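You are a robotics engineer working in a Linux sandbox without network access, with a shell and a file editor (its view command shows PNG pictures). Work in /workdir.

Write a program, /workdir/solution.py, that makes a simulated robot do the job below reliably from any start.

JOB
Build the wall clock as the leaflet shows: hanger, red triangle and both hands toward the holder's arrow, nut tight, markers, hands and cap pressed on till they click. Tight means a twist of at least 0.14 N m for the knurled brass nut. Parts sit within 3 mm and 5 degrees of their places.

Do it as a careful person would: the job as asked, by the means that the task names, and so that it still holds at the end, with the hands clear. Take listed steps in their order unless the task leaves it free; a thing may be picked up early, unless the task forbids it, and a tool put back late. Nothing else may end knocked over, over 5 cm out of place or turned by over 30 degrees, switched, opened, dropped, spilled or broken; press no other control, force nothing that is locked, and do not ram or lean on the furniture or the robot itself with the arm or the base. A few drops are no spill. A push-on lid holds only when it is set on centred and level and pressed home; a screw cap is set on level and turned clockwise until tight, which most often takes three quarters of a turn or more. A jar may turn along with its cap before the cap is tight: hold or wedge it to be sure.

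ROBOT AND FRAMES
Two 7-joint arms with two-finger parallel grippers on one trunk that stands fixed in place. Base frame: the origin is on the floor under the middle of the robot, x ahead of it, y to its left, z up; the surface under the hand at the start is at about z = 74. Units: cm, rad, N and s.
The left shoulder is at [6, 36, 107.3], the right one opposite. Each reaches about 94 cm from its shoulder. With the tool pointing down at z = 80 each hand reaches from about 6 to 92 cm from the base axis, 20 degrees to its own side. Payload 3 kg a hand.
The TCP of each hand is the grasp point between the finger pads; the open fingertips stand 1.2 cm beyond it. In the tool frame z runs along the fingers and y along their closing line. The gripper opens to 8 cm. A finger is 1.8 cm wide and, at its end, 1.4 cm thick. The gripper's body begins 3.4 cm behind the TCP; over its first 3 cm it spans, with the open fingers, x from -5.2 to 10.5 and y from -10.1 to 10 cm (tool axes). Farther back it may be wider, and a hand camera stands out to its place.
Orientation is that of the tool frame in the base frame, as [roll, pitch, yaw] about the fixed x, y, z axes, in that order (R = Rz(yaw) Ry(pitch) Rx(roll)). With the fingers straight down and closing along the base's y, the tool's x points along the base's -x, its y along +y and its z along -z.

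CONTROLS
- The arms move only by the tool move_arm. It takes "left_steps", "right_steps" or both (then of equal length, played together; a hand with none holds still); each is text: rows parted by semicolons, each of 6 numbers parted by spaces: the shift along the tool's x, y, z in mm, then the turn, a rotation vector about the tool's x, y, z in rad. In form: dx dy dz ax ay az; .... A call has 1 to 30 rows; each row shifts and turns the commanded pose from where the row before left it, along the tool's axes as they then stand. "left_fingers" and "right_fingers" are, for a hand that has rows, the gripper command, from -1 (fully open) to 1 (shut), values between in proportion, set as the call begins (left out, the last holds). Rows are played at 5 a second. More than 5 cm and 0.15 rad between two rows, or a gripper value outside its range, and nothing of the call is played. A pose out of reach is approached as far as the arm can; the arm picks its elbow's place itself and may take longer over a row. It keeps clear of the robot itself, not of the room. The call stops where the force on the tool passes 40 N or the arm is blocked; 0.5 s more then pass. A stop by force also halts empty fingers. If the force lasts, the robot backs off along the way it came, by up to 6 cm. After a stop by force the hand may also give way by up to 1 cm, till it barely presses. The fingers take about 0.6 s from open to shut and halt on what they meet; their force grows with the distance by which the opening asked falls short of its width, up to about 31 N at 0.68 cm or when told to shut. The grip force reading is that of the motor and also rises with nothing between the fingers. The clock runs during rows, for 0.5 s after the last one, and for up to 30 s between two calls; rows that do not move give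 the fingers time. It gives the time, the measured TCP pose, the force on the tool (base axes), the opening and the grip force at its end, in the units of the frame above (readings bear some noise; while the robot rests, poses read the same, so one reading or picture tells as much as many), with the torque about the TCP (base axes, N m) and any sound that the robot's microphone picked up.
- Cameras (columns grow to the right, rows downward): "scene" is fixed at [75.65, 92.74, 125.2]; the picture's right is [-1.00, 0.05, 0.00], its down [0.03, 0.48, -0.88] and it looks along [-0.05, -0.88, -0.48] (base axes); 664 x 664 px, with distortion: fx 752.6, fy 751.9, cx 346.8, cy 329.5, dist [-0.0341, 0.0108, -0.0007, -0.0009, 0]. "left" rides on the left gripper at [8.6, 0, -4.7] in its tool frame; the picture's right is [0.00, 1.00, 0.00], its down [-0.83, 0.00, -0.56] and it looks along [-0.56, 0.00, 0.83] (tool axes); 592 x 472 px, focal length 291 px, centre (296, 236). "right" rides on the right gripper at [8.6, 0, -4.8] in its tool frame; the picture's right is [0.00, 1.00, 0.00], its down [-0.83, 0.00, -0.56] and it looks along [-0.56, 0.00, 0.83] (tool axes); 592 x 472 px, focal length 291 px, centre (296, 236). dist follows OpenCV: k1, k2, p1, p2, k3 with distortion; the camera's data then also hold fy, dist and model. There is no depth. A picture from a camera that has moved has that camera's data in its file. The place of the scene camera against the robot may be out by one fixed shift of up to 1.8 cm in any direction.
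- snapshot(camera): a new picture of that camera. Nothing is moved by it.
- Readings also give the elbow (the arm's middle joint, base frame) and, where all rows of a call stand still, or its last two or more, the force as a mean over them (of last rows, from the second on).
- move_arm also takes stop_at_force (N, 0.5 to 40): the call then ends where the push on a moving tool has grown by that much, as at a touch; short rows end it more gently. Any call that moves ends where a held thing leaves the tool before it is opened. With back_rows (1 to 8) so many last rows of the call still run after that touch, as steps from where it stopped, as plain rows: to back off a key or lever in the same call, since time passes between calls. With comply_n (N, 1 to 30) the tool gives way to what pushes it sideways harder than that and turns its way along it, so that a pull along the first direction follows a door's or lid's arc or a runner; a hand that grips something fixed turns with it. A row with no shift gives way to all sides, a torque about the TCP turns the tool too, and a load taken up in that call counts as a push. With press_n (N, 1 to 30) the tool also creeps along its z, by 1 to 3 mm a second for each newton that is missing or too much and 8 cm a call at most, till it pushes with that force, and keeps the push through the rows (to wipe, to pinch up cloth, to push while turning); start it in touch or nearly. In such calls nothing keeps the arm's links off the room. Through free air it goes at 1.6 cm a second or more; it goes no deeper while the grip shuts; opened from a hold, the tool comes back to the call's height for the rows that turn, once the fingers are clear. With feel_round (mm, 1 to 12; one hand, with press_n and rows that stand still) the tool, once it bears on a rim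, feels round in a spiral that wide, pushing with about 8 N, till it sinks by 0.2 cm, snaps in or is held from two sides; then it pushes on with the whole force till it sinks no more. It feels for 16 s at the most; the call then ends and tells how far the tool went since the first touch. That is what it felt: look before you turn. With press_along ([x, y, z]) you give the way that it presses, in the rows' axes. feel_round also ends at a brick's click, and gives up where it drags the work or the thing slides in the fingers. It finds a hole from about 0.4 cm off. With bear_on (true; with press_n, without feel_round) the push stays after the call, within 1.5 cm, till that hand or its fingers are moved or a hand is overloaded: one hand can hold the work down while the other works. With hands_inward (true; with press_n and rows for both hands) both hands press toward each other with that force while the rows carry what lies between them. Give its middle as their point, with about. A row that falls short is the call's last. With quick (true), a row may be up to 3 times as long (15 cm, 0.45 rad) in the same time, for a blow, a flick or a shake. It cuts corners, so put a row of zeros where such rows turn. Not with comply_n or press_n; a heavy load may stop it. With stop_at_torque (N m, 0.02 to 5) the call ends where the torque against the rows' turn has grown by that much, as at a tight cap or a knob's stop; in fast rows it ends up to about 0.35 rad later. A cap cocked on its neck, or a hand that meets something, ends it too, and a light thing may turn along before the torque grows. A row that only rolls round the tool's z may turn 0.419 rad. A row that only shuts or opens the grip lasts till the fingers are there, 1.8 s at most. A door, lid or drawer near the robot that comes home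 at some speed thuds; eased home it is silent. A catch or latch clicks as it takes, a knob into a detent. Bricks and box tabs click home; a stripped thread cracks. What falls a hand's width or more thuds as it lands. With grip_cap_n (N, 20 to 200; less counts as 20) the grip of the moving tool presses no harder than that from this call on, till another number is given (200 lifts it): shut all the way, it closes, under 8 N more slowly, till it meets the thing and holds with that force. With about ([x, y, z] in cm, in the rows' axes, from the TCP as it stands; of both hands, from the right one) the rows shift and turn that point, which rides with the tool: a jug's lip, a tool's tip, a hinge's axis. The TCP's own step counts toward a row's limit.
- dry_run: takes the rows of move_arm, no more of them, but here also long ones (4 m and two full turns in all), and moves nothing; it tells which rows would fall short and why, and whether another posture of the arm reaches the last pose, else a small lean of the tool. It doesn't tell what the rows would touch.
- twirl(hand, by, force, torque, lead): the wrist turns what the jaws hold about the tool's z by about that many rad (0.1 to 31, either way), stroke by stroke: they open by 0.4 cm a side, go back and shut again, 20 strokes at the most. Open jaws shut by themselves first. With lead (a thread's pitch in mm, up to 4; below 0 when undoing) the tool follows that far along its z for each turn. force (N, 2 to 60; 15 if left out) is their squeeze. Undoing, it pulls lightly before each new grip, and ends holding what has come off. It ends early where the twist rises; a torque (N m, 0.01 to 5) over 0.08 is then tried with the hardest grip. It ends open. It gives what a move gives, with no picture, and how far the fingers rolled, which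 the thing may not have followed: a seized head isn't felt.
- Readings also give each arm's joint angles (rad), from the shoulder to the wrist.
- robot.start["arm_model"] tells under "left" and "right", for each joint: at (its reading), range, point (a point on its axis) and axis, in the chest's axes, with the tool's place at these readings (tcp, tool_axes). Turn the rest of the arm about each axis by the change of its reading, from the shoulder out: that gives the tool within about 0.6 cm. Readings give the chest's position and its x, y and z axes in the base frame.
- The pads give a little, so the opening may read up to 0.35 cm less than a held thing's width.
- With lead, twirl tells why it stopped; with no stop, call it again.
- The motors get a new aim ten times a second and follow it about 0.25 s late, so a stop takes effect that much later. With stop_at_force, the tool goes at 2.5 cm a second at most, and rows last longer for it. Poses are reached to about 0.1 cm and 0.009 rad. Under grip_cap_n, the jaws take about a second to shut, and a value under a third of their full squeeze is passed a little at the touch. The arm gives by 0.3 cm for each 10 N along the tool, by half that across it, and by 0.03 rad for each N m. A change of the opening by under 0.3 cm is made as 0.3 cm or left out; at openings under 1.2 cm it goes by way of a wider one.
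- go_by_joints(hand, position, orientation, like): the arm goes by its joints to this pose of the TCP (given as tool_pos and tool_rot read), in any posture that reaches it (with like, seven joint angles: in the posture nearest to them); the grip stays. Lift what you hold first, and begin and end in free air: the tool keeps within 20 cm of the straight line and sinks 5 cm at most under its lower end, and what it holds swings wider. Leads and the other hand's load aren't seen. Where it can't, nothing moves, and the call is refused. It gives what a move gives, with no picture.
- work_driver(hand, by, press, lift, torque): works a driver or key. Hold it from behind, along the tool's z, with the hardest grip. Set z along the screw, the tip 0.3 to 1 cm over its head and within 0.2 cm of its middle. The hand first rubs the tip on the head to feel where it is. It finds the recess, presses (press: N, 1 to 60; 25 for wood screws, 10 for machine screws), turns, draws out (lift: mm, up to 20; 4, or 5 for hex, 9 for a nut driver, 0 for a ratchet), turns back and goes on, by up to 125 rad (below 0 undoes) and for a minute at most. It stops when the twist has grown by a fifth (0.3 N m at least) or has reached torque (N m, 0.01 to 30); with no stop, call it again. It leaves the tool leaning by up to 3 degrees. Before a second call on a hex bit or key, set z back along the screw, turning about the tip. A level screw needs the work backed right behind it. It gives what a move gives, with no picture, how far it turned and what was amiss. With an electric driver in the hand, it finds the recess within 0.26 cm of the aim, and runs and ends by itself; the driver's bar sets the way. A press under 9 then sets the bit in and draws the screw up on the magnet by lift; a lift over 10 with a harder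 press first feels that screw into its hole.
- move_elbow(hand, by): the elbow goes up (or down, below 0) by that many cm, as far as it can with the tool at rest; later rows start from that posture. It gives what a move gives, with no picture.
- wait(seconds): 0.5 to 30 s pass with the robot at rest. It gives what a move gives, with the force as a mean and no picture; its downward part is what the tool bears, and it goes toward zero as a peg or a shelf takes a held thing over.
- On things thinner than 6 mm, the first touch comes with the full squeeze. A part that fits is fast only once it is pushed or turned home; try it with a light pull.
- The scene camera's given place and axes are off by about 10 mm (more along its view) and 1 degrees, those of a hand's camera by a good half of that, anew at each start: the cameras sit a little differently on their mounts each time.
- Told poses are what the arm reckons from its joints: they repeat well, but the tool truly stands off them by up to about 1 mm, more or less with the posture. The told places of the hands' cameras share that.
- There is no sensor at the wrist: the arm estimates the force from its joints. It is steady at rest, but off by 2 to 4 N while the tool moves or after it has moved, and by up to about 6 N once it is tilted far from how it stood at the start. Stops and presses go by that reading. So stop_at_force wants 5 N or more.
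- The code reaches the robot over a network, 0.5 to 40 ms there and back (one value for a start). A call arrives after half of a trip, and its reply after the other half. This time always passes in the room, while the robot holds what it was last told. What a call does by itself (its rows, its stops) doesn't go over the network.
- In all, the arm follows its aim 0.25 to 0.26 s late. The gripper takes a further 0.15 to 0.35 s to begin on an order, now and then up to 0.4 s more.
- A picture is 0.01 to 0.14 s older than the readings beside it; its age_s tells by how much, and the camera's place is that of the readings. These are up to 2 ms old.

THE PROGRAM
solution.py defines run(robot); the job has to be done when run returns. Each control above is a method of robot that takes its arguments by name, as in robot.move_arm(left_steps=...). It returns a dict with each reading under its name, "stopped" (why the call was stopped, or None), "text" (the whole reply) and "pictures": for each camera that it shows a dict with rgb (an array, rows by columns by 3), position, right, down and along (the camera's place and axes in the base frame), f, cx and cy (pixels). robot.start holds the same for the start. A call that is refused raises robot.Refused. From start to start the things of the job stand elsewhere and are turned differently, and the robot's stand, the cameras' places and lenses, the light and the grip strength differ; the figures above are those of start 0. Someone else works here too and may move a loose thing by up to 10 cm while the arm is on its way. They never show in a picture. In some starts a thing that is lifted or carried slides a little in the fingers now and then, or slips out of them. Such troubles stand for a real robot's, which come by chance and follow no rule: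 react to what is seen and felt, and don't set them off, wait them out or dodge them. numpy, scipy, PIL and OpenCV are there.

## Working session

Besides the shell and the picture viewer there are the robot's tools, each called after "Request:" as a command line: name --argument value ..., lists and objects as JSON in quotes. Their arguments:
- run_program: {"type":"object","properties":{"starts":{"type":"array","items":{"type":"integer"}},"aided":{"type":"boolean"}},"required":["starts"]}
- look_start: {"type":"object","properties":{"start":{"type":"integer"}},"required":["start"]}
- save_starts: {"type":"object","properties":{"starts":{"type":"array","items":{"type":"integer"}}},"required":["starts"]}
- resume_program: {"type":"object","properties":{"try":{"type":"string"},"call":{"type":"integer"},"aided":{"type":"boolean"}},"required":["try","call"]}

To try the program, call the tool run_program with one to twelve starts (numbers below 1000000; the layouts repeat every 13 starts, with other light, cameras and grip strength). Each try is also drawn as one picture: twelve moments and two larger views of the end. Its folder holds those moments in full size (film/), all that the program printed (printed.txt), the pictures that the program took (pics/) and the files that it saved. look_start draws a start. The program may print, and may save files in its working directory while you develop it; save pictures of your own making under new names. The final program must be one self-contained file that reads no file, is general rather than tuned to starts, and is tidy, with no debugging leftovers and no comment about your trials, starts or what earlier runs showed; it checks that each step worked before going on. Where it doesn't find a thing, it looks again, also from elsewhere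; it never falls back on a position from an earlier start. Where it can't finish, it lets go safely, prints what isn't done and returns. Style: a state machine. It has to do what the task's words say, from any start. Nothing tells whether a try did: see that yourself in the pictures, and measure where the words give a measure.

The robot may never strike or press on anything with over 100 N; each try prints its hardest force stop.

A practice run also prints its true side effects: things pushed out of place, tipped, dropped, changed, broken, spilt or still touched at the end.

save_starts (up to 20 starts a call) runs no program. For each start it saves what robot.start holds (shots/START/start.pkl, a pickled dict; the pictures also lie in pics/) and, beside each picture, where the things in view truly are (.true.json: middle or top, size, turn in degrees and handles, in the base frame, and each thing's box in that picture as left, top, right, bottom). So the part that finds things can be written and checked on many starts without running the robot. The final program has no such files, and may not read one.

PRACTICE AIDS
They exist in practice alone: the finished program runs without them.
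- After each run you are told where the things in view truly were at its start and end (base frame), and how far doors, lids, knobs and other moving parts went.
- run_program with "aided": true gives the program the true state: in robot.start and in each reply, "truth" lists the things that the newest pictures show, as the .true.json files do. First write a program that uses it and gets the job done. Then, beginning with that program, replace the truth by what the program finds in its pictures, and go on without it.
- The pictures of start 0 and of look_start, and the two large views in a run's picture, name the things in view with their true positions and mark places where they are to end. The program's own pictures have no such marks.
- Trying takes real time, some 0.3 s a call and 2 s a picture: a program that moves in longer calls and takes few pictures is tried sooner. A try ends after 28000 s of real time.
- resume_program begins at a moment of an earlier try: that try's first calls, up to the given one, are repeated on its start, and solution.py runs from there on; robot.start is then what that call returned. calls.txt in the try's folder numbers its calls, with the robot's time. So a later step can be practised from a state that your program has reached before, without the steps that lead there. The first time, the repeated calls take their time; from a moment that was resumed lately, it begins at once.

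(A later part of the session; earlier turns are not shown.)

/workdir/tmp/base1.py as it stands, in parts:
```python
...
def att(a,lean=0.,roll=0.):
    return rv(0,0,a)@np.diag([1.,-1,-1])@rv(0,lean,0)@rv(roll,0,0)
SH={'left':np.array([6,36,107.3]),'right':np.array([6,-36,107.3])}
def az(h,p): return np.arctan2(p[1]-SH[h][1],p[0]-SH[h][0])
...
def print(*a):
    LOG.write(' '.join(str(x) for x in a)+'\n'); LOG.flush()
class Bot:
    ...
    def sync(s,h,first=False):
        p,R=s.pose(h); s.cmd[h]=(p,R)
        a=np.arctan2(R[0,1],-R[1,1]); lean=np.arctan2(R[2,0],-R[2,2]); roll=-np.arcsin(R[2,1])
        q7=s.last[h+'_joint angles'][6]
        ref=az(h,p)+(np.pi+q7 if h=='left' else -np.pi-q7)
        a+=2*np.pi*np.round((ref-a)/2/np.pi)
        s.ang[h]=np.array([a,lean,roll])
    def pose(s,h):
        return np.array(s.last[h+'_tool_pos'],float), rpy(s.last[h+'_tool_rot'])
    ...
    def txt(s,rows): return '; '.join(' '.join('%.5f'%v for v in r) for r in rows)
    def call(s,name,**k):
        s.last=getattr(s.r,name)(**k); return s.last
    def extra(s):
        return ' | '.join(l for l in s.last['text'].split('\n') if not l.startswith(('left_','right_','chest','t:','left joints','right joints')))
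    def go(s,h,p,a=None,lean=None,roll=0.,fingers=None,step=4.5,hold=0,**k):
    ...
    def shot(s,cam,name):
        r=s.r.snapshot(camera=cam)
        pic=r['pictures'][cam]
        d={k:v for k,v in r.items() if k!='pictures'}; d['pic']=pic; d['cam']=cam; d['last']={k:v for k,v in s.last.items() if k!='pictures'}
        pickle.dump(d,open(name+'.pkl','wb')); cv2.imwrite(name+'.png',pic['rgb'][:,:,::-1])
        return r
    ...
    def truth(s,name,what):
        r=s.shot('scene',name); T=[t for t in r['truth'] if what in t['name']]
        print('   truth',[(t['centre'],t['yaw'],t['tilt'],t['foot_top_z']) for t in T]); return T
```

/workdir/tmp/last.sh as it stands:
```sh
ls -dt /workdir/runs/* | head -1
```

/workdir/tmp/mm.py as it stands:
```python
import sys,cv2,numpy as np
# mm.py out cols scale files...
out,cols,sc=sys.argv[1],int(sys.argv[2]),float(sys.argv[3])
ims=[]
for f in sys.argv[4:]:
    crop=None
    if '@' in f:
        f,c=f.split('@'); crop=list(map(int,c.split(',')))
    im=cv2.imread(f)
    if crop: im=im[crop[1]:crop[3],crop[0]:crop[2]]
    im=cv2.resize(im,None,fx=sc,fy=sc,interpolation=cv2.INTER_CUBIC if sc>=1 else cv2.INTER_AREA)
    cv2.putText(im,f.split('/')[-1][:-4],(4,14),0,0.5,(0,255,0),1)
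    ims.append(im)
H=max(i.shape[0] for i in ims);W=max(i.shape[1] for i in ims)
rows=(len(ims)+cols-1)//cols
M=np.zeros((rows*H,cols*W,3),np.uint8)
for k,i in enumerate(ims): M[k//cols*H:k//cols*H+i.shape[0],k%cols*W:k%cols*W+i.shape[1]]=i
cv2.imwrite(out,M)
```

```bash
cd /workdir && cat tmp/base1.py > solution.py && cat >> solution.py <<'E'
def U(a): return np.array([np.cos(a),np.sin(a),0])
Z=np.array([0,0,1.])
def fo(w): return 1-w/4.
def cradle(b,C,ua,zr,gap=0.,ll=.45,lr=.7,ol=6.,orr=3.,up=1.0):
    # TCP poses so that lower rim edge (height zr) lies on the finger sides
    out={}
    for h,s,l,o in (('left',1,ll,ol),('right',-1,lr,orr)):
        a=ua+np.pi if s>0 else ua
        R=att(a,l); c=np.array([C[0],C[1],zr])+s*U(ua)*(np.sqrt(9.5**2-(o/2)**2)+gap)
        out[h]=(c-R@np.array([.88,0,1.2-up]),np.array([a,l,0]))
    return out
def two(b,P,step=1.5,hold=0,**k):
    n=int(np.ceil(max(max(np.linalg.norm(P[h][0]-b.cmd[h][0])/step,np.linalg.norm(P[h][1]-b.ang[h])/.06) for h in P)))
    rows={h:b.rows(h,*P[h],n=max(n,1))+[[0]*6]*hold for h in P}
    for i in range(0,len(rows['left']),30):
        b.call('move_arm',**{h+'_steps':b.txt(rows[h][i:i+30]) for h in P},**k)
    L=b.last
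    print('two',L['stopped'],*[(h[0],b.pose(h)[0]-b.cmd[h][0],L[h+'_wrist_force']) for h in SH],'t',L['t'],b.extra())
def run(robot):
    b=Bot(robot); S=np.array([73.02,14.98,0])
    T={t['name']:t for t in robot.start['truth']}
    m=T['clock movement']; ha=np.radians(m['yaw']+90); M=np.array(m['centre'])-1.2*U(ha); M[2]=78.2
    a=ha+np.radians(-20)
    b.go('left',M+Z*12,a,0,fingers=fo(3))
    b.shot('left','m0')
    b.go('left',M,a,0,hold=2,step=2); b.shot('left','m1')
    b.go('left',M,a,0,hold=4,fingers=1)
    b.go('left',M+Z*8,a,0,step=2); b.shot('left','m2')
    b.go('left',S+Z*82,a-ha,0,step=3,hold=2); b.shot('left','m3'); b.truth('s0','movement')
    b.go('left',S+Z*80.3,a-ha,0,hold=2); b.shot('left','m4')
    b.go('left',S+Z*78.8,a-ha,0,step=.2,stop_at_force=8); b.truth('s1','movement')
    b.go('left',b.cmd['left'][0],hold=4,fingers=fo(3))
    b.go('left',S+Z*90,step=2); b.shot('left','m5')
    m=b.truth('s2','movement')[0]; S=np.array(m['centre'])-1.2*U(np.radians(m['yaw']+90)); S[2]=0
    b.go('left',[65,35,100],np.pi,0)
    # spacer
    P=np.array(T['red rubber spacer']['centre']); a=np.radians(T['red rubber spacer']['yaw']+90); l=.4
    R=att(a,l); g=np.array([-.2,0,.85])
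    b.go('right',P-R@g+Z*12-U(a)*4,a,l,fingers=fo(4.5))
    b.go('right',P-R@g+Z*3,a,l,hold=2); b.shot('right','p0')
    b.go('right',P-R@g,a,l,hold=2,step=1); b.shot('right','p1')
    b.go('right',P-R@g,a,l,hold=6,fingers=1,grip_cap_n=20); b.shot('right','p2')
    b.go('right',P-R@g+Z*9-U(a)*3,a,l,step=2); b.shot('right','p3'); b.truth('s3','spacer')
    a=az('right',S); R=att(a,l)
    b.go('right',S+Z*82.3-R@g+Z*2,a,l,step=3)
    b.go('right',S+Z*82.3-R@g,a,l,hold=2); b.shot('right','p4'); b.truth('s4','spacer')
    b.go('right',S+Z*79.6-R@g,a,l,hold=2,step=.3,stop_at_force=8); b.shot('right','p5')
    b.go('right',S+Z*77.1-R@g,a,l,step=.3,stop_at_force=8); b.shot('right','p6'); b.truth('s5','spacer')
    b.go('right',b.cmd['right'][0],hold=4,fingers=fo(4.5))
    b.go('right',b.cmd['right'][0]+Z*8,step=2); b.shot('right','p7'); b.truth('s6','spacer')
    # dial
    D=np.array(T['blue resin dial']['centre']); ua=az('right',D)
    C=cradle(b,D,ua,80.,gap=1.,lr=.8)
    b.go('left',C['left'][0]+Z*12+U(ua)*3,*C['left'][1][:2],fingers=fo(6))
    b.go('left',C['left'][0],step=2,hold=2)
    b.go('right',C['right'][0]+Z*10-U(ua)*6,ua,.5,fingers=fo(3))
    b.go('right',C['right'][0]-U(ua)*2,ua,.8,step=2)
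    two(b,C,hold=2); b.shot('left','l0'); b.shot('right','r0'); b.truth('d0','dial')
    two(b,cradle(b,D,ua,79.85,lr=.8),step=.3,hold=2); b.shot('left','l1'); b.shot('right','r1'); b.truth('d1','dial')
    two(b,cradle(b,D,ua,81,lr=.8),step=.3,hold=2); b.shot('left','l2'); b.shot('right','r2'); b.truth('d2','dial')
    two(b,cradle(b,D,ua,83,lr=.8),step=.5,hold=2); b.truth('d3','dial')
    ub=ua+np.radians(15)
    two(b,cradle(b,S,ub,83,lr=.7),step=1,hold=2); b.shot('left','l3'); b.shot('right','r3'); b.truth('d4','dial')
E

```

```text
(no output)
```

Request:
run_program --starts '[0]' --aided true

```text
start 0: the program ran to its end; ended at 74 s after 65 calls; force stops 0; side effects: clock dial is still touched; picture: runs/008_start0/film.png
truly, at the start (base frame, cm): clock movement middle [80.4, 40.3, 77.4], turned -22.0 degrees; red rubber spacer middle [83.4, -7.6, 75.8], turned -92.0 degrees; blue resin dial middle [63.3, 42.1, 80.5], turned -84.0 degrees; steel washer middle [83.3, -13.6, 75.7], turned -92.0 degrees; knurled brass nut middle [83.1, -19.6, 75.2], turned -92.0 degrees; large gold marker middle [64.7, -4.8, 75.6], turned -100.0 degrees; large gold marker middle [63.9, -9.0, 75.6], turned -100.0 degrees; large gold marker middle [69.0, -5.6, 75.6], turned -100.0 degrees; large gold marker middle [68.2, -9.8, 75.6], turned -100.0 degrees; small white marker middle [63.1, -13.1, 75.6], turned -100.0 degrees; small white marker middle [62.4, -17.2, 75.6], turned -100.0 degrees; small white marker middle [61.6, -21.4, 75.6], turned -100.0 degrees; small white marker middle [60.9, -25.5, 75.6], turned -100.0 degrees; small white marker middle [67.5, -13.9, 75.6], turned -100.0 degrees; small white marker middle [66.7, -18.0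, 75.6], turned -100.0 degrees; small white marker middle [65.9, -22.2, 75.6], turned -100.0 degrees
truly, at the end (base frame, cm): clock movement middle [74.2, 14.9, 78.3], turned -90.0 degrees; blue resin dial middle [73.0, 14.8, 83.1], turned -68.0 degrees; large gold marker middle [63.9, -9.0, 75.6], turned -100.0 degrees; marker block middle [64.9, -15.6, 74.7], turned -100.0 degrees; dial stand middle [63.3, 42.1, 77.0], turned -74.0 degrees; parts board middle [80.5, -16.6, 74.8], turned -92.0 degrees; leaflet middle [103.9, 2.3, 87.3], turned -109.0 degrees
```

```bash
cd /workdir && d=$(sh tmp/last.sh); echo $d; cat $d/log.txt
```

```text
/workdir/runs/008_start0
l go [79.95 39.19 90.2 ] [0.84 0.   0.  ] err [-0.01   0.053 -0.02 ] 0.0041 str 65.3 None F [0.4, 1.4, 1.4] op 3.0 0.1 t 4.3 
l go [79.95 39.19 78.2 ] [0.84 0.   0.  ] err [ 0.02  -0.057  0.03 ] 0.0024 str 65.8 None F [0.9, 0.5, 1.8] op 3.0 0.0 t 6.5 
l go [79.95 39.19 78.2 ] [0.84 0.   0.  ] err [ 0.03  -0.057  0.04 ] 0.0024 str 65.8 None F [0.8, 0.3, 2.1] op 0.66 31.1 t 8.4 
l go [79.95 39.19 86.2 ] [0.84 0.   0.  ] err [ 0.02  -0.017  0.08 ] 0.0024 str 65.2 None F [1.5, 0.1, 0.3] op 0.66 31.4 t 9.9 
l go [73.02 14.98 82.  ] [-0.35  0.    0.  ] err [-0.02  0.01  0.04] 0.0058 str 61.6 None F [1.3, 0.6, 0.1] op 0.66 31.3 t 12.8 
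   truth [([74.2, 15.0, 81.2], -90.0, 0, [77.8, 84.6])]
l go [73.02 14.98 80.3 ] [-0.35  0.    0.  ] err [-0.05 -0.01 -0.02] 0.0058 str 61.8 None F [0.9, -0.2, 0.8] op 0.66 30.8 t 14.0 
l go [73.02 14.98 78.8 ] [-0.35  0.    0.  ] err [ 0.05 -0.05  0.33] 0.0046 str 61.9 None F [-1.6, 1.4, 7.0] op 0.69 31.1 t 16.1 
   truth [([74.3, 14.9, 78.3], -90.0, 0, [74.9, 81.6])]
l go [73.07 14.93 79.13] [-0.35  0.    0.  ] err [-0.02  0.   -0.31] 0.0060 str 61.9 None F [1.2, 0.7, 0.9] op 2.97 0.0 t 18.1 
l go [73.02 14.98 90.  ] [-0.35  0.    0.  ] err [-0.08  0.1   0.  ] 0.0057 str 61.5 None F [1.9, 0.7, 0.7] op 2.97 0.1 t 19.8 
   truth [([74.3, 14.9, 78.3], -90.0, 0, [74.9, 81.6])]
l go [ 65  35 100] [3.14 0.   0.  ] err [-0.02  0.16 -0.05] 0.0044 str 52.0 None F [0.2, 0.8, 0.8] op 2.97 0.1 t 25.8 
r go [79.26 -7.46 88.66] [-0.03  0.4   0.  ] err [-0.026 -0.025  0.009] 0.0037 str 63.1 None F [0.7, -0.5, -0.7] op 4.5 0.1 t 31.5 
r go [83.25 -7.59 79.66] [-0.03  0.4   0.  ] err [-0.033 -0.015 -0.001] 0.0044 str 67.7 None F [0.8, -0.1, 0.5] op 4.5 0.1 t 33.0 
r go [83.25 -7.59 76.66] [-0.03  0.4   0.  ] err [-0.013  0.055  0.049] 0.0052 str 68.3 None F [1.1, -0.4, 0.8] op 4.5 0.0 t 34.6 
r go [83.25 -7.59 76.66] [-0.03  0.4   0.  ] err [-0.013  0.045 -0.021] 0.0042 str 68.3 None F [0.0, -1.2, 1.0] op 2.37 17.2 t 37.3 
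r go [80.26 -7.49 85.66] [-0.03  0.4   0.  ] err [ 0.025 -0.01  -0.051] 0.0042 str 64.2 None F [1.4, -0.4, -0.5] op 2.37 16.7 t 38.9 
   truth [([80.5, -7.4, 84.9], -92.0, 4, [84.6, 85.2])]
r go [72.98 14.81 85.16] [0.65 0.4  0.  ] err [ 0.097 -0.071  0.059] 0.0065 str 68.2 None F [1.1, -1.1, -0.1] op 2.37 17.2 t 41.0 
r go [72.98 14.81 83.16] [0.65 0.4  0.  ] err [0.007 0.019 0.059] 0.0035 str 68.4 None F [0.7, -0.8, 0.0] op 2.37 16.8 t 42.2 
   truth [([73.1, 15.0, 82.5], -52.0, 4, [82.2, 82.8])]
r go [72.98 14.81 80.46] [0.65 0.4  0.  ] err [-0.013  0.009  0.059] 0.0049 str 68.8 None F [1.5, 0.0, 0.9] op 2.73 19.4 t 45.1 
r go [72.98 14.81 77.96] [0.65 0.4  0.  ] err [0.027 0.029 0.339] 0.0056 str 69.3 None F [-0.7, -1.8, 6.8] op 2.73 19.1 t 47.5 
   truth [([73.1, 15.0, 77.6], -52.0, 4, [77.3, 77.9])]
r go [73.01 14.84 78.3 ] [0.64 0.4  0.  ] err [0.01 0.04 0.  ] 0.0021 str 69.2 None F [-0.7, -1.7, 6.4] op 4.5 0.1 t 49.9 
r go [73.01 14.84 86.3 ] [0.64 0.4  0.  ] err [-0.03 -0.06 -0.46] 0.0030 str 68.1 None F [3.1, -0.4, -0.7] op 4.53 0.1 t 51.2 
   truth [([73.1, 14.9, 77.1], -53.0, 0, [76.9, 77.3])]
l go [71.52 53.3  91.8 ] [4.08 0.45 0.  ] err [ 0.052  0.058 -0.137] 0.0054 str 67.1 None F [1.9, 1.0, 0.7] op 5.97 0.0 t 53.8 
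l go [69.74 50.88 79.8 ] [4.08 0.45 0.  ] err [ 0.066  0.017 -0.057] 0.0052 str 64.6 None F [2.4, 1.1, 2.3] op 5.97 0.2 t 56.1 
r go [53.16 28.28 89.51] [0.94 0.5  0.  ] err [-0.102 -0.043  0.102] 0.0026 str 62.2 None F [2.0, -0.4, 0.8] op 3.03 0.1 t 57.9 
r go [55.53 31.51 79.51] [0.94 0.8  0.  ] err [-0.059 -0.048  0.092] 0.0051 str 65.8 None F [3.1, -1.4, 1.2] op 3.03 0.1 t 59.6 
two None ('l', array([ 0.076,  0.017, -0.057]), [2.5, 1.8, 0.9]) ('r', array([-0.012, -0.08 ,  0.142]), [0.1, -2.3, 0.9]) t 61.0 
   truth [([63.3, 42.1, 80.5], -84.0, 0, [80.0, 81.0])]
two None ('l', array([ 0.118,  0.023, -0.117]), [2.8, 1.1, 1.4]) ('r', array([-0.063, -0.056,  0.182]), [1.9, -2.1, 0.6]) t 62.8 
   truth [([63.3, 42.1, 80.5], -84.0, 0, [80.0, 81.0])]
two None ('l', array([ 0.128,  0.123, -0.077]), [4.6, 2.3, -0.6]) ('r', array([-0.083,  0.034,  0.092]), [0.2, -2.5, -3.4]) t 64.6 
   truth [([63.3, 42.2, 81.3], -84.0, 2, [80.5, 82.1])]
two None ('l', array([ 0.138,  0.103, -0.047]), [4.9, 3.2, 0.7]) ('r', array([-0.043, -0.006,  0.142]), [-0.2, -2.9, -2.8]) t 66.4 
   truth [([63.3, 42.2, 83.3], -83.0, 2, [82.5, 84.2]), ([63.3, 42.1, 77.0], -74.0, 0, [74.0, 80.0])]
two None ('l', array([ 0.032,  0.11 , -0.107]), [3.4, 3.3, -1.1]) ('r', array([ 0.083, -0.031,  0.084]), [-0.3, -1.6, -1.2]) t 74.1 
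   truth [([73.0, 14.8, 83.1], -68.0, 15, [79.5, 86.6]), ([63.3, 42.1, 77.0], -74.0, 0, [74.0, 80.0])]
```

```bash
cd /workdir && d=runs/008_start0; python3 tmp/mm.py tmp/a.png 4 0.7 $d/m1.png $d/m3.png $d/m4.png $d/m5.png $d/p1.png $d/p2.png $d/p4.png $d/p6.png $d/l0.png $d/l2.png $d/r0.png $d/r2.png $d/l3.png $d/r3.png; python3 tmp/mm.py tmp/b.png 3 1 $d/d0.png@164,164,664,664 $d/d2.png@164,164,664,664 $d/d4.png@164,100,664,600
```

```text
(no output)
```

View /workdir/tmp/a.png

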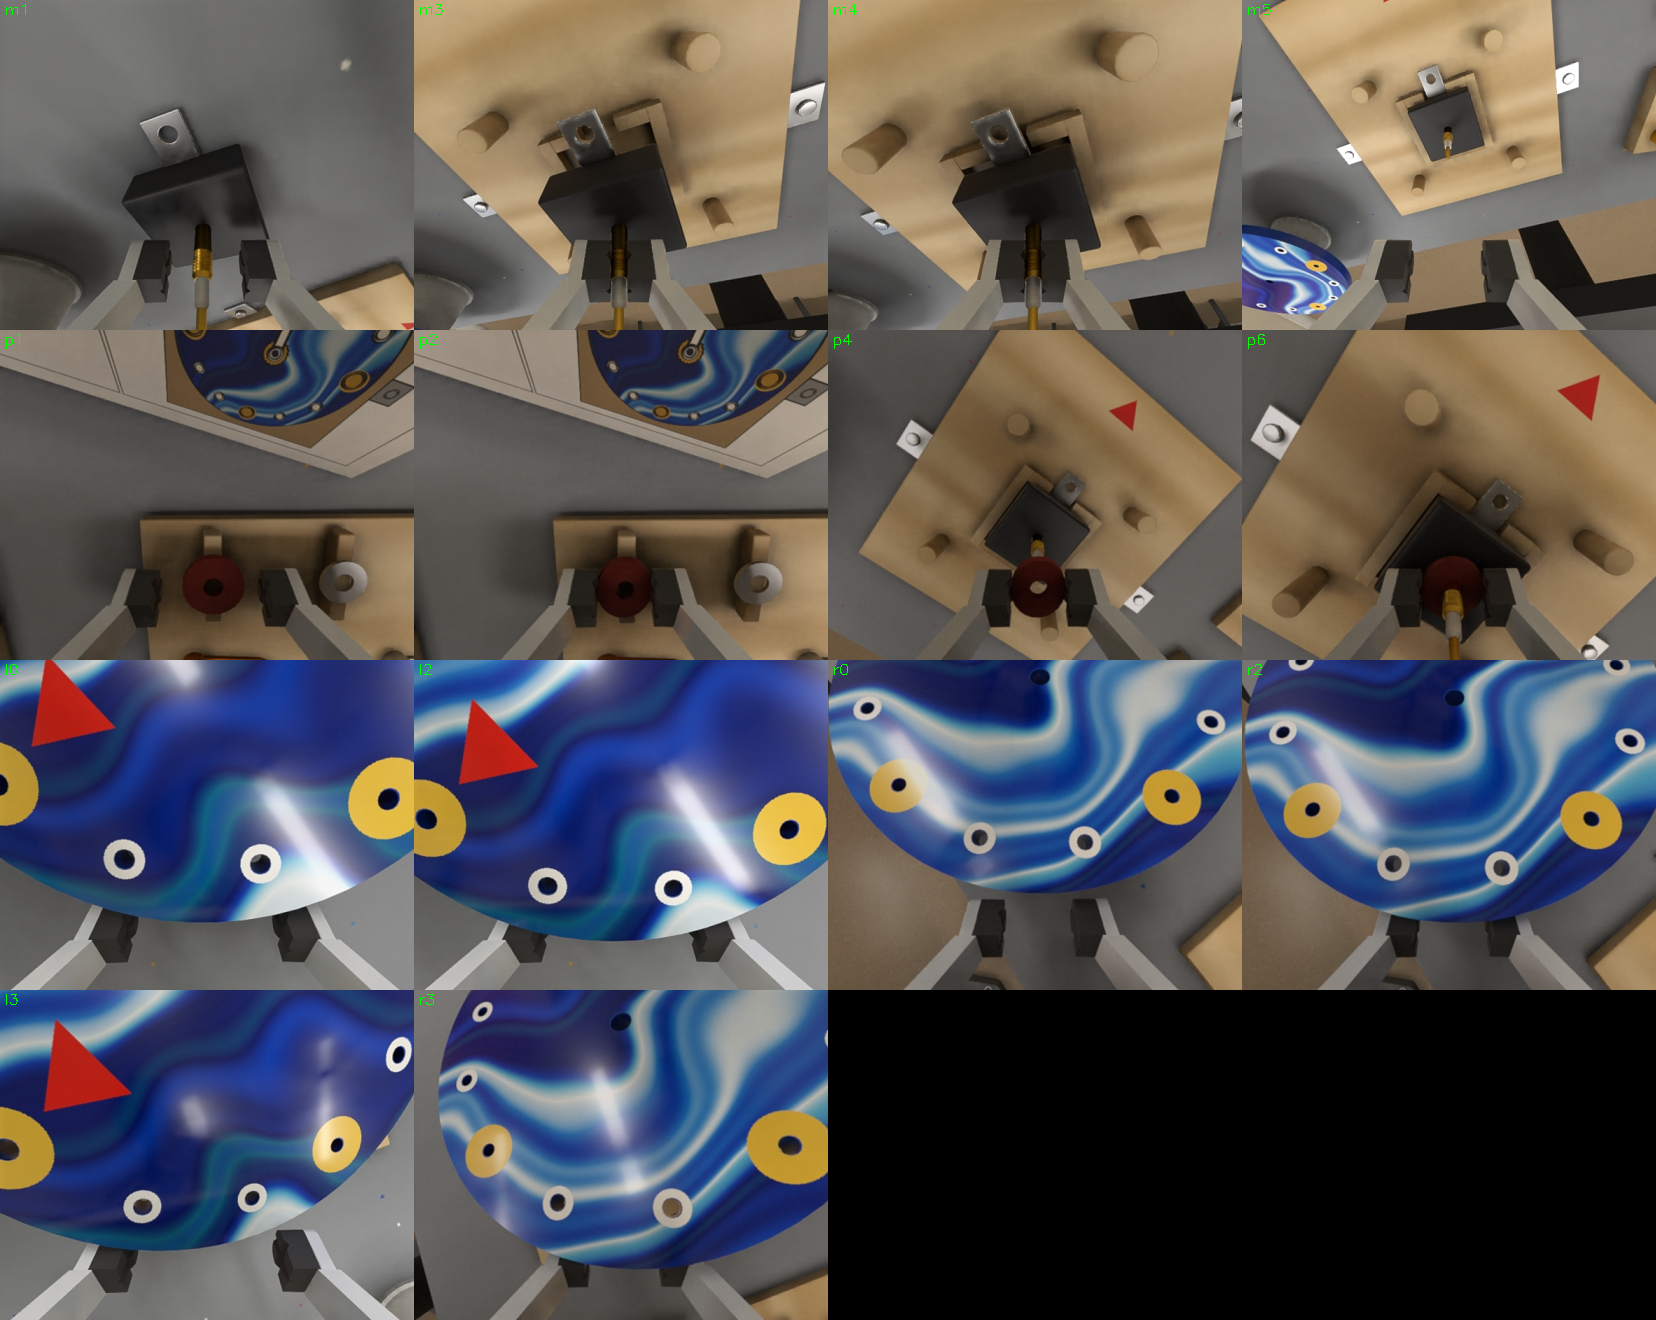

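View /workdir/tmp/b.png

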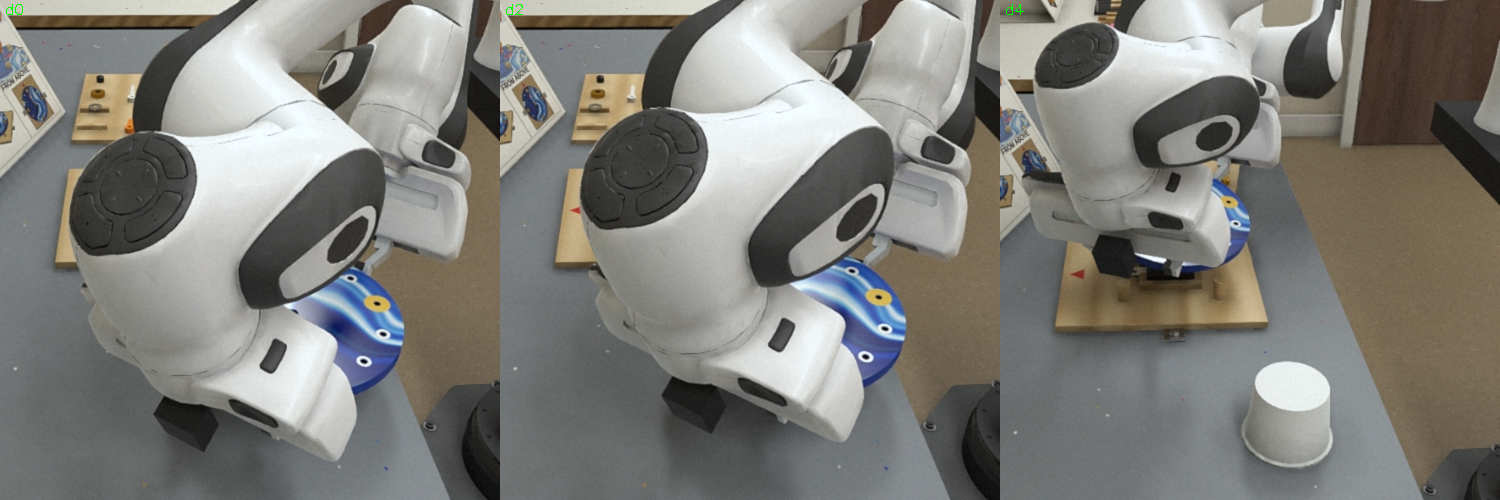

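```bash
cd /workdir && tail -28 runs/008_start0/calls.txt | cut -c1-150; ls runs/008_start0 runs/008_start0/film
```

```text
38 47.5 s snapshot
39 49.9 s move_arm
40 51.2 s move_arm
41 51.2 s snapshot
42 51.2 s snapshot
43 53.8 s move_arm
44 56.1 s move_arm
45 57.9 s move_arm
46 59.6 s move_arm
47 61.0 s move_arm
48 61.0 s snapshot
49 61.0 s snapshot
50 61.0 s snapshot
51 62.8 s move_arm
52 62.8 s snapshot
53 62.8 s snapshot
54 62.9 s snapshot
55 64.6 s move_arm
56 64.6 s snapshot
57 64.6 s snapshot
58 64.7 s snapshot
59 66.4 s move_arm
60 66.4 s snapshot
61 73.0 s move_arm
62 74.1 s move_arm
63 74.1 s snapshot
64 74.1 s snapshot
65 74.2 s snapshot
runs/008_start0:
calls.txt
d0.pkl
d0.png
d1.pkl
d1.png
d2.pkl
d2.png
d3.pkl
d3.png
d4.pkl
d4.png
film
film.png
l0.pkl
l0.png
l1.pkl
l1.png
l2.pkl
l2.png
l3.pkl
l3.png
log.txt
m0.pkl
m0.png
m1.pkl
m1.png
m2.pkl
m2.png
m3.pkl
m3.png
m4.pkl
m4.png
m5.pkl
m5.png
p0.pkl
p0.png
p1.pkl
p1.png
p2.pkl
p2.png
p3.pkl
p3.png
p4.pkl
p4.png
p5.pkl
p5.png
p6.pkl
p6.png
p7.pkl
p7.png
pics
printed.txt
r0.pkl
r0.png
r1.pkl
r1.png
r2.pkl
r2.png
r3.pkl
r3.png
s0.pkl
s0.png
s1.pkl
s1.png
s2.pkl
s2.png
s3.pkl
s3.png
s4.pkl
s4.png
s5.pkl
s5.png
s6.pkl
s6.png
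solution.py

runs/008_start0/film:
00_0s.png
01_13s.png
02_16s.png
03_26s.png
04_37s.png
05_42s.png
06_47s.png
07_51s.png
08_61s.png
09_65s.png
10_73s.png
11_74s.png
```

View /workdir/runs/008_start0/film.png

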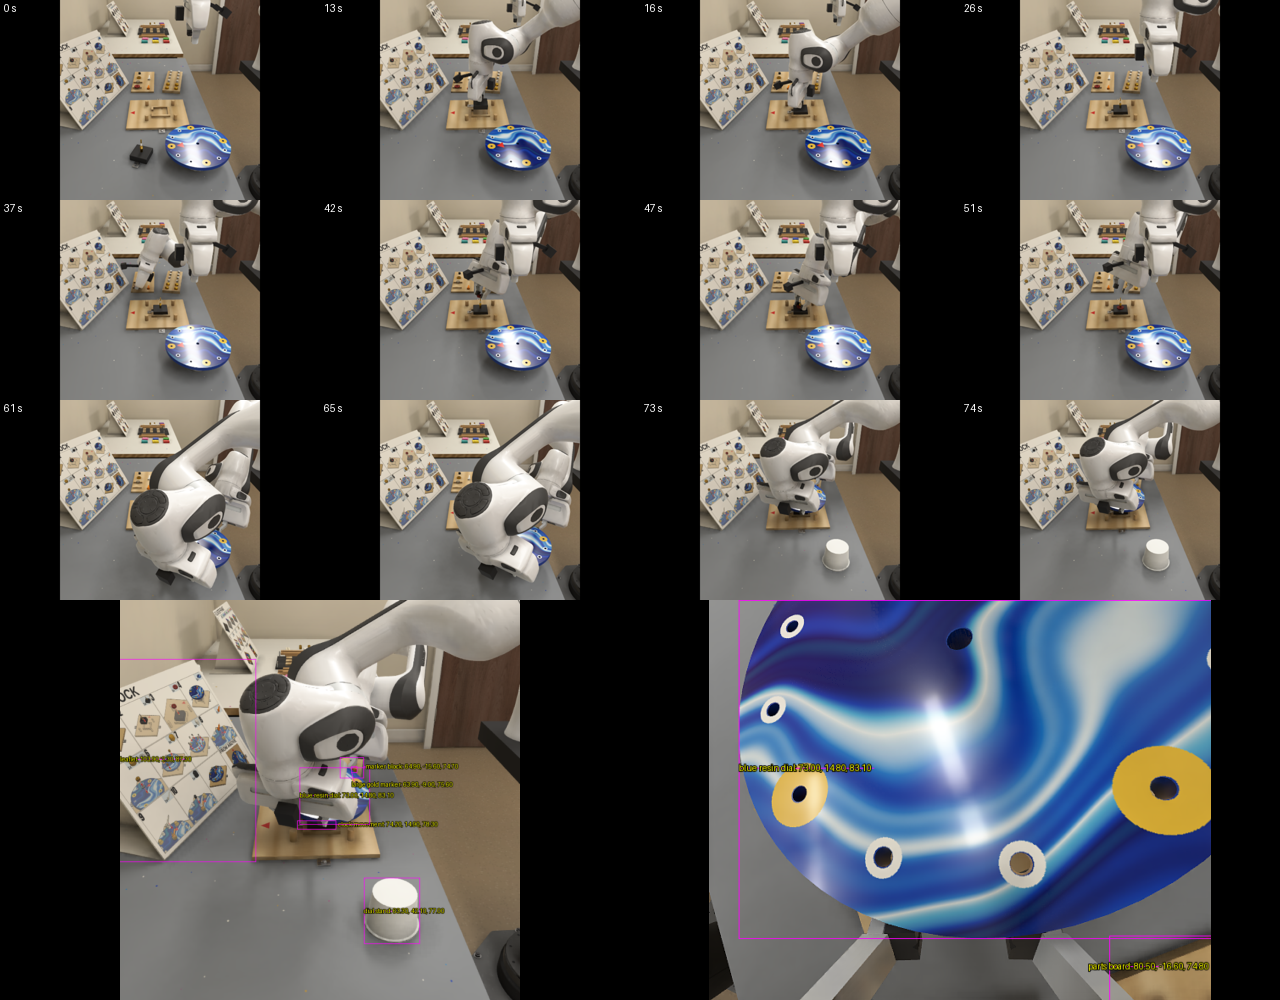

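```bash
cd /workdir && cat >> tmp/base1.py <<'E'

def U(a): return np.array([np.cos(a),np.sin(a),0])
Z=np.array([0,0,1.])
def fo(w): return 1-w/4.
def cradle(C,ua,zr,gap=0.,ll=.45,lr=.7,ol=6.,orr=3.,up=1.0):
    out={}
    for h,s,l,o in (('left',1,ll,ol),('right',-1,lr,orr)):
        a=ua+np.pi if s>0 else ua
        R=att(a,l); c=np.array([C[0],C[1],zr])+s*U(ua)*(np.sqrt(9.5**2-(o/2)**2)+gap)
        out[h]=(c-R@np.array([.88,0,1.2-up]),np.array([a,l,0]))
    return out
def path(b,Ps,hold=0,**k):
    rows={h:sum([b.rows(h,*P[h],n=1) for P in Ps],[])+[[0]*6]*hold for h in SH}
    for i in range(0,len(rows['left']),30):
        b.call('move_arm',**{h+'_steps':b.txt(rows[h][i:i+30]) for h in SH},**k)
    L=b.last
    print('path',L['stopped'],*[(h[0],b.pose(h)[0]-b.cmd[h][0],Rot.from_matrix(b.cmd[h][1].T@b.pose(h)[1]).as_rotvec(),L[h+'_wrist_force']) for h in SH],'t',L['t'],b.extra())
def two(b,P,step=1.5,hold=0,**k):
    n=max(1,int(np.ceil(max(max(np.linalg.norm(P[h][0]-b.cmd[h][0])/step,np.linalg.norm(P[h][1]-b.ang[h])/.06) for h in P))))
    path(b,[{h:(b.cmd[h][0]+(P[h][0]-b.cmd[h][0])*i/n,b.ang[h]+(P[h][1]-b.ang[h])*i/n) for h in P} for i in range(1,n+1)],hold,**k)
E
cat tmp/base1.py > solution.py && cat >> solution.py <<'E'
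def run(robot):
    b=Bot.__new__(Bot); b.r=robot; b.cmd={}; b.ang={}
    b.call('wait',seconds=.5)
    for h in SH: b.sync(h)
    print(b.last['text'])
    S=np.array([73.1,14.9,0]); D=np.array([63.3,42.1,80.5]); ua=az('right',D); ub=ua+np.radians(15)
    f=lambda t: cradle(D+(S-D)*t,ua+(ub-ua)*t,83,lr=.8-.1*t)
    for h in SH: b.cmd[h]=(f(0)[h][0],att(*f(0)[h][1])); b.ang[h]=f(0)[h][1]
    for k in range(6):
        path(b,[f((k*5+i)/30) for i in range(1,6)]); b.truth('d%d'%k,'resin')
        print(b.last['left_joint angles'],b.last['right_joint angles'])
    b.shot('left','l3'); b.shot('right','r3')
E
```

```text
(no output)
```

Request:
resume_program --try "008_start0" --call 59 --aided true

```text
start 0: the program ran to its end; ended at 77 s after 15 calls; force stops 0; side effects: clock dial is still touched; picture: runs/009_start0/film.png
truly, at the start (base frame, cm): clock movement middle [80.4, 40.3, 77.4], turned -22.0 degrees; red rubber spacer middle [83.4, -7.6, 75.8], turned -92.0 degrees; blue resin dial middle [63.3, 42.1, 80.5], turned -84.0 degrees; steel washer middle [83.3, -13.6, 75.7], turned -92.0 degrees; knurled brass nut middle [83.1, -19.6, 75.2], turned -92.0 degrees; large gold marker middle [64.7, -4.8, 75.6], turned -100.0 degrees; large gold marker middle [63.9, -9.0, 75.6], turned -100.0 degrees; large gold marker middle [69.0, -5.6, 75.6], turned -100.0 degrees; large gold marker middle [68.2, -9.8, 75.6], turned -100.0 degrees; small white marker middle [63.1, -13.1, 75.6], turned -100.0 degrees; small white marker middle [62.4, -17.2, 75.6], turned -100.0 degrees; small white marker middle [61.6, -21.4, 75.6], turned -100.0 degrees; small white marker middle [60.9, -25.5, 75.6], turned -100.0 degrees; small white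 marker middle [67.5, -13.9, 75.6], turned -100.0 degrees; small white marker middle [66.7, -18.0, 75.6], turned -100.0 degrees; small white marker middle [65.9, -22.2, 75.6], turned -100.0 degrees
truly, at the end (base frame, cm): clock movement middle [74.2, 14.9, 78.3], turned -90.0 degrees; blue resin dial middle [73.1, 14.9, 83.0], turned -68.0 degrees; large gold marker middle [63.9, -9.0, 75.6], turned -100.0 degrees; marker block middle [64.9, -15.6, 74.7], turned -100.0 degrees; dial stand middle [63.3, 42.1, 77.0], turned -74.0 degrees; parts board middle [80.5, -16.6, 74.8], turned -92.0 degrees; leaflet middle [103.9, 2.3, 87.3], turned -109.0 degrees
```

```bash
cd /workdir && d=$(sh tmp/last.sh); echo $d; cat $d/log.txt
```

```text
/workdir/runs/009_start0
t: 67.4
left_tool_pos: [69.27, 50.19, 82.74]
left_tool_rot: [3.141, -0.45, -2.206]
left_wrist_force: [4.9, 3.1, 0.8]
left_mean force: [4.89, 3.23, 0.77]
left_wrist_torque: [0.21, -0.05, -0.04]
left_opening: 6.0
left_grasp_force: 0.8
left_joint angles: [-0.241, 0.827, -0.068, 1.428, 0.326, 1.276, 0.482]
left_elbow: [33.9, 43.41, 122.62]
right_tool_pos: [57.24, 33.93, 82.64]
right_tool_rot: [-3.138, -0.798, 0.939]
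right_wrist_force: [-0.2, -2.9, -2.8]
right_mean force: [-0.27, -2.96, -2.82]
right_wrist_torque: [0.18, -0.05, 0.1]
right_opening: 3.03
right_grasp_force: 0.1
right_joint angles: [0.656, 1.257, 0.363, 1.044, -1.038, 0.141, -2.468]
right_elbow: [29.92, -13.91, 109.69]
chest position: [0.01, 0.0, 107.31]
chest axes: [[1.0, 0.0, -0.0001], [0.0, 1.0, 0.0], [0.0001, 0.0, 1.0]]
path None ('l', array([ 0.028,  0.189, -0.147]), array([-0.004, -0.002,  0.002]), [4.5, 3.0, -1.2]) ('r', array([-0.054, -0.023,  0.149]), array([ 0.002, -0.001, -0.003]), [-0.6, -2.9, -1.4]) t 69.0 
   truth [([64.9, 37.6, 83.2], -81.0, 3, [82.2, 84.2])]
[-0.194, 0.822, -0.051, 1.443, 0.353, 1.243, 0.565] [0.529, 1.178, 0.401, 1.215, -1.063, 0.075, -2.545]
path None ('l', array([ 0.039,  0.14 , -0.057]), array([-0.001,  0.   ,  0.006]), [5.0, 4.2, -2.3]) ('r', array([-0.087, -0.055,  0.216]), array([ 0.006, -0.001, -0.004]), [-1.1, -0.9, -0.6]) t 70.5 
   truth [([66.5, 33.0, 83.3], -78.0, 3, [82.2, 84.4])]
[-0.147, 0.822, -0.031, 1.447, 0.382, 1.208, 0.651] [0.368, 1.145, 0.499, 1.346, -1.066, 0.051, -2.695]
path None ('l', array([ 0.039,  0.218, -0.047]), array([-0.   ,  0.002,  0.002]), [3.4, 3.7, -0.7]) ('r', array([-0.01 , -0.043,  0.164]), array([ 0.002,  0.004, -0.007]), [-0.2, -1.6, -2.1]) t 72.2 
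   truth [([68.1, 28.5, 83.2], -75.0, 4, [82.1, 84.4])]
[-0.099, 0.833, -0.016, 1.431, 0.407, 1.182, 0.74] [0.202, 1.14, 0.604, 1.445, -1.065, 0.058, -2.859]
path None ('l', array([-0.012,  0.232, -0.117]), array([-0.001,  0.004, -0.001]), [4.1, 5.0, -1.4]) ('r', array([ 0.057, -0.098,  0.04 ]), array([0.001, 0.003, 0.   ]), [-0.9, -3.1, -0.6]) t 73.7 
   truth [([69.8, 23.9, 83.1], -73.0, 4, [82.0, 84.3])]
[-0.052, 0.852, 0.0, 1.405, 0.431, 1.155, 0.833] [0.024, 1.166, 0.73, 1.524, -1.044, 0.106, -3.051]
path None ('l', array([-0.004,  0.292, -0.087]), array([0., 0., 0.]), [4.4, 4.5, -0.9]) ('r', array([ 0.114, -0.071,  0.127]), array([ 0.004,  0.002, -0.006]), [-0.1, -2.2, -0.4]) t 75.3 
   truth [([71.4, 19.4, 83.1], -70.0, 10, [80.6, 85.6])]
[-0.002, 0.878, 0.014, 1.367, 0.447, 1.127, 0.922] [-0.143, 1.21, 0.85, 1.576, -1.014, 0.185, -3.259]
path None ('l', array([-0.008,  0.26 , -0.077]), array([-0.006, -0.001,  0.001]), [3.7, 5.0, -0.8]) ('r', array([ 0.043, -0.081,  0.124]), array([-0.001,  0.005, -0.002]), [-0.4, -2.4, -1.0]) t 76.8 
   truth [([73.0, 14.9, 83.0], -68.0, 11, [80.3, 85.8])]
[0.052, 0.916, 0.023, 1.302, 0.456, 1.115, 1.023] [-0.284, 1.253, 0.941, 1.609, -0.979, 0.265, -3.437]
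```

```bash
cd /workdir && cat >> tmp/base1.py <<'E'
def resumed(robot):
    b=Bot.__new__(Bot); b.r=robot; b.cmd={}; b.ang={}
    b.call('wait',seconds=.5)
    for h in SH: b.sync(h)
    return b
E
cat tmp/base1.py > solution.py && cat >> solution.py <<'E'
def run(robot):
    b=resumed(robot)
    S=np.array([73.1,14.9,0]); D=np.array([63.3,42.1,80.5]); ua=az('right',D); ub=ua+np.radians(15)
    K=dict(ll=.55,lr=.7,up=1.6,orr=4.)
    C=cradle(D,ua,80.,gap=1.5,**K)
    b.go('left',C['left'][0]+Z*12+U(ua)*1,*C['left'][1][:2],fingers=fo(6))
    b.go('left',C['left'][0],step=2,hold=2)
    b.go('right',C['right'][0]+Z*10-U(ua)*6,ua,.5,fingers=fo(4))
    b.go('right',C['right'][0]-U(ua)*2,ua,.7,step=2)
    two(b,C,hold=2); b.truth('d0','resin')
    two(b,cradle(D,ua,79.7,gap=-.1,**K),step=.3,hold=2); b.shot('left','l1'); b.shot('right','r1'); b.truth('d1','resin')
    two(b,cradle(D,ua,83,gap=-.1,**K),step=.4,hold=2); b.truth('d3','resin')
    f=lambda t: cradle(D+(S-D)*t,ua+(ub-ua)*t,83,gap=-.1,**K)
    for k in range(3):
        path(b,[f((k*10+i)/30) for i in range(1,11)]); b.truth('e%d'%k,'resin')
        print(b.last['left_joint angles'],b.last['right_joint angles'])
    b.shot('left','l3'); b.shot('right','r3')
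    for z in (81,80.2,79.3,78.5,77.4):
        two(b,cradle(S,ub,z,gap=-.1,**K),step=.2,hold=2); b.truth('z%d'%(z*10),'resin'); b.shot('right','r%d'%(z*10))
    two(b,cradle(S,ub,77.4,gap=1.6,**K),step=.2,hold=2); b.truth('y0','resin'); b.shot('right','r4')
    two(b,cradle(S,ub,88,gap=1.6,**K),step=2,hold=2); b.truth('y1','resin'); b.shot('right','r5'); b.shot('left','l5')
E
```

```text
(no output)
```

Request:
resume_program --try "008_start0" --call 40 --aided true

```text
start 0: the program ran to its end; ended at 92 s after 43 calls; force stops 0; side effects: none; picture: runs/010_start0/film.png
truly, at the start (base frame, cm): clock movement middle [80.4, 40.3, 77.4], turned -22.0 degrees; red rubber spacer middle [83.4, -7.6, 75.8], turned -92.0 degrees; blue resin dial middle [63.3, 42.1, 80.5], turned -84.0 degrees; steel washer middle [83.3, -13.6, 75.7], turned -92.0 degrees; knurled brass nut middle [83.1, -19.6, 75.2], turned -92.0 degrees; large gold marker middle [64.7, -4.8, 75.6], turned -100.0 degrees; large gold marker middle [63.9, -9.0, 75.6], turned -100.0 degrees; large gold marker middle [69.0, -5.6, 75.6], turned -100.0 degrees; large gold marker middle [68.2, -9.8, 75.6], turned -100.0 degrees; small white marker middle [63.1, -13.1, 75.6], turned -100.0 degrees; small white marker middle [62.4, -17.2, 75.6], turned -100.0 degrees; small white marker middle [61.6, -21.4, 75.6], turned -100.0 degrees; small white marker middle [60.9, -25.5, 75.6], turned -100.0 degrees; small white marker middle [67.5, -13.9, 75.6], turned -100.0 degrees; small white marker middle [66.7, -18.0, 75.6], turned -100.0 degrees; small white marker middle [65.9, -22.2, 75.6], turned -100.0 degrees
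truly, at the end (base frame, cm): clock movement middle [74.3, 15.1, 78.3], turned -90.0 degrees; blue resin dial middle [73.1, 15.1, 77.8], turned -69.0 degrees; large gold marker middle [64.7, -4.8, 75.6], turned -100.0 degrees; large gold marker middle [63.9, -9.0, 75.6], turned -100.0 degrees; large gold marker middle [69.0, -5.6, 75.6], turned -100.0 degrees; small white marker middle [63.1, -13.1, 75.6], turned -100.0 degrees; small white marker middle [62.4, -17.2, 75.6], turned -100.0 degrees; small white marker middle [61.6, -21.4, 75.6], turned -100.0 degrees; small white marker middle [65.2, -26.3, 75.6], turned -100.0 degrees; short hour hand middle [77.9, -8.3, 75.2], turned 178.0 degrees; marker block middle [64.9, -15.6, 74.7], turned -100.0 degrees; dial stand middle [63.3, 42.1, 77.0], turned -74.0 degrees; parts board middle [80.5, -16.6, 74.8], turned -92.0 degrees; leaflet middle [103.9, 2.3, 87.3], turned -109.0 degrees
```

```bash
cd /workdir && d=$(sh tmp/last.sh); echo $d; sed 's/array//g' $d/log.txt;  python3 tmp/mm.py tmp/a.png 4 0.7 $d/l1.png $d/r1.png $d/l3.png $d/r3.png $d/r810.png $d/r802.png $d/r793.png $d/r785.png $d/r774.png $d/r4.png $d/r5.png $d/l5.png
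```

```text
/workdir/runs/010_start0
l go [70.43 51.82 91.2 ] [4.08 0.55 0.  ] err [ 0.129 -0.05   0.101] 0.0028 str 67.2 None F [1.8, 0.1, 2.2] op 5.97 0.1 t 55.3 
l go [69.84 51.01 79.2 ] [4.08 0.55 0.  ] err [0.09  0.057 0.091] 0.0028 str 66.5 None F [1.8, 1.9, 1.0] op 5.97 0.1 t 58.3 
r go [53.12 28.23 89.13] [0.94 0.5  0.  ] err [-0.064 -0.09  -0.027] 0.0040 str 62.2 None F [2.2, 0.1, 0.7] op 4.02 0.0 t 60.0 
r go [55.49 31.46 79.13] [0.94 0.7  0.  ] err [-0.09  -0.085  0.023] 0.0035 str 66.1 None F [2.3, 0.4, 1.0] op 4.02 0.0 t 61.9 
path None ('l', ([0.08 , 0.037, 0.021]), ([ 0.   , -0.002,  0.002]), [2.4, 1.5, 0.6]) ('r', ([-0.123,  0.012, -0.027]), ([-0.001,  0.001, -0.003]), [2.0, -1.1, 0.0]) t 63.2 
   truth [([63.3, 42.1, 80.5], -84.0, 0, [80.0, 81.0])]
path None ('l', ([0.067, 0.007, 0.031]), ([ 0.   , -0.002,  0.002]), [3.1, 1.7, 1.6]) ('r', ([-0.09 , -0.098, -0.027]), ([ 0.   ,  0.001, -0.005]), [1.3, -0.7, 1.7]) t 65.4 
   truth [([63.3, 42.1, 80.5], -84.0, 0, [80.0, 81.0])]
path None ('l', ([ 0.077,  0.037, -0.019]), ([ 0.002, -0.002,  0.002]), [3.6, 1.9, -0.4]) ('r', ([-0.07 , -0.098, -0.037]), ([ 0.   ,  0.001, -0.002]), [1.5, -2.4, -3.2]) t 68.2 
   truth [([63.3, 42.1, 83.4], -84.0, 2, [82.6, 84.3])]
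path None ('l', ([ 0.076,  0.115, -0.059]), ([ 0.003, -0.006, -0.002]), [4.6, 4.5, -1.1]) ('r', ([-0.093, -0.146,  0.013]), ([ 0.001, -0.002, -0.001]), [-0.3, -0.9, -0.5]) t 70.8 
   truth [([66.6, 33.0, 83.4], -79.0, 2, [82.6, 84.1])]
[-0.175, 0.874, -0.017, 1.377, 0.426, 1.3, 0.639] [0.368, 1.161, 0.538, 1.319, -0.979, 0.154, -2.793]
path None ('l', ([ 0.152,  0.145, -0.029]), ([ 0.002, -0.007, -0.003]), [3.5, 4.0, -0.8]) ('r', ([ 0.006, -0.136, -0.007]), ([-0.001, -0.002, -0.001]), [-0.9, -2.7, -2.1]) t 73.3 
   truth [([69.9, 23.9, 83.3], -73.0, 2, [82.5, 84.1])]
[-0.08, 0.897, 0.019, 1.349, 0.48, 1.227, 0.808] [0.058, 1.162, 0.714, 1.501, -0.976, 0.147, -3.094]
path None ('l', ([ 0.141,  0.189, -0.039]), ([ 0.001,  0.001, -0.005]), [2.5, 5.6, -0.7]) ('r', ([ 0.023, -0.141, -0.017]), ([-0.003,  0.003,  0.002]), [0.4, -3.5, -0.4]) t 75.9 
   truth [([73.2, 14.9, 83.3], -68.0, 2, [82.5, 84.1])]
[0.016, 0.96, 0.052, 1.253, 0.524, 1.171, 0.988] [-0.25, 1.248, 0.911, 1.59, -0.939, 0.248, -3.451]
path None ('l', ([0.161, 0.089, 0.001]), ([ 0.002,  0.001, -0.004]), [2.8, 4.7, 0.1]) ('r', ([ 0.033, -0.221, -0.087]), ([-0.005,  0.002,  0.002]), [0.5, -3.7, 1.0]) t 78.9 
   truth [([73.2, 14.8, 81.3], -68.0, 1, [80.6, 82.0])]
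path None ('l', ([ 0.161,  0.079, -0.019]), ([ 0.002,  0.001, -0.004]), [3.5, 3.6, 0.0]) ('r', ([ 0.053, -0.231, -0.027]), ([-0.001,  0.   , -0.001]), [0.2, -2.7, 0.3]) t 80.7 
   truth [([73.2, 14.8, 80.5], -68.0, 2, [79.8, 81.3])]
path None ('l', ([0.171, 0.059, 0.041]), ([ 0.002,  0.003, -0.003]), [3.9, 3.3, 0.7]) ('r', ([ 0.013, -0.141,  0.073]), ([-0.001,  0.004, -0.003]), [1.4, -2.9, 1.3]) t 82.7 
   truth [([73.2, 14.8, 79.8], -68.0, 2, [79.0, 80.6])]
path None ('l', ([ 0.101, -0.041,  0.031]), ([ 0.002,  0.001, -0.003]), [2.4, 1.8, -0.6]) ('r', ([-0.037, -0.051, -0.037]), ([ 0.001,  0.002, -0.003]), [2.4, -1.3, -0.1]) t 84.5 
   truth [([73.1, 15.0, 79.1], -68.0, 0, [78.5, 79.7])]
path None ('l', ([ 0.101, -0.041, -0.039]), ([ 0.003,  0.001, -0.003]), [3.1, 3.0, -0.5]) ('r', ([-0.067, -0.101, -0.007]), ([ 0.002,  0.002, -0.004]), [3.1, -0.8, -0.3]) t 86.6 
   truth [([73.1, 15.0, 77.9], -68.0, 0, [77.3, 78.5])]
path None ('l', ([ 0.114, -0.035,  0.021]), ([ 0.003,  0.001, -0.004]), [1.6, 1.4, -0.6]) ('r', ([-0.021, -0.007,  0.023]), ([ 0.002,  0.002, -0.004]), [2.7, 2.0, 0.3]) t 89.4 
   truth [([73.1, 15.1, 77.8], -69.0, 0, [77.3, 78.3])]
path None ('l', ([ 0.074, -0.055,  0.061]), ([ 0.003,  0.001, -0.004]), [2.3, 2.1, 0.8]) ('r', ([-0.061, -0.017,  0.023]), ([ 0.002,  0.002, -0.004]), [2.7, 0.9, -1.7]) t 91.6 
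   truth [([73.1, 15.1, 77.8], -69.0, 0, [77.3, 78.3])]
```

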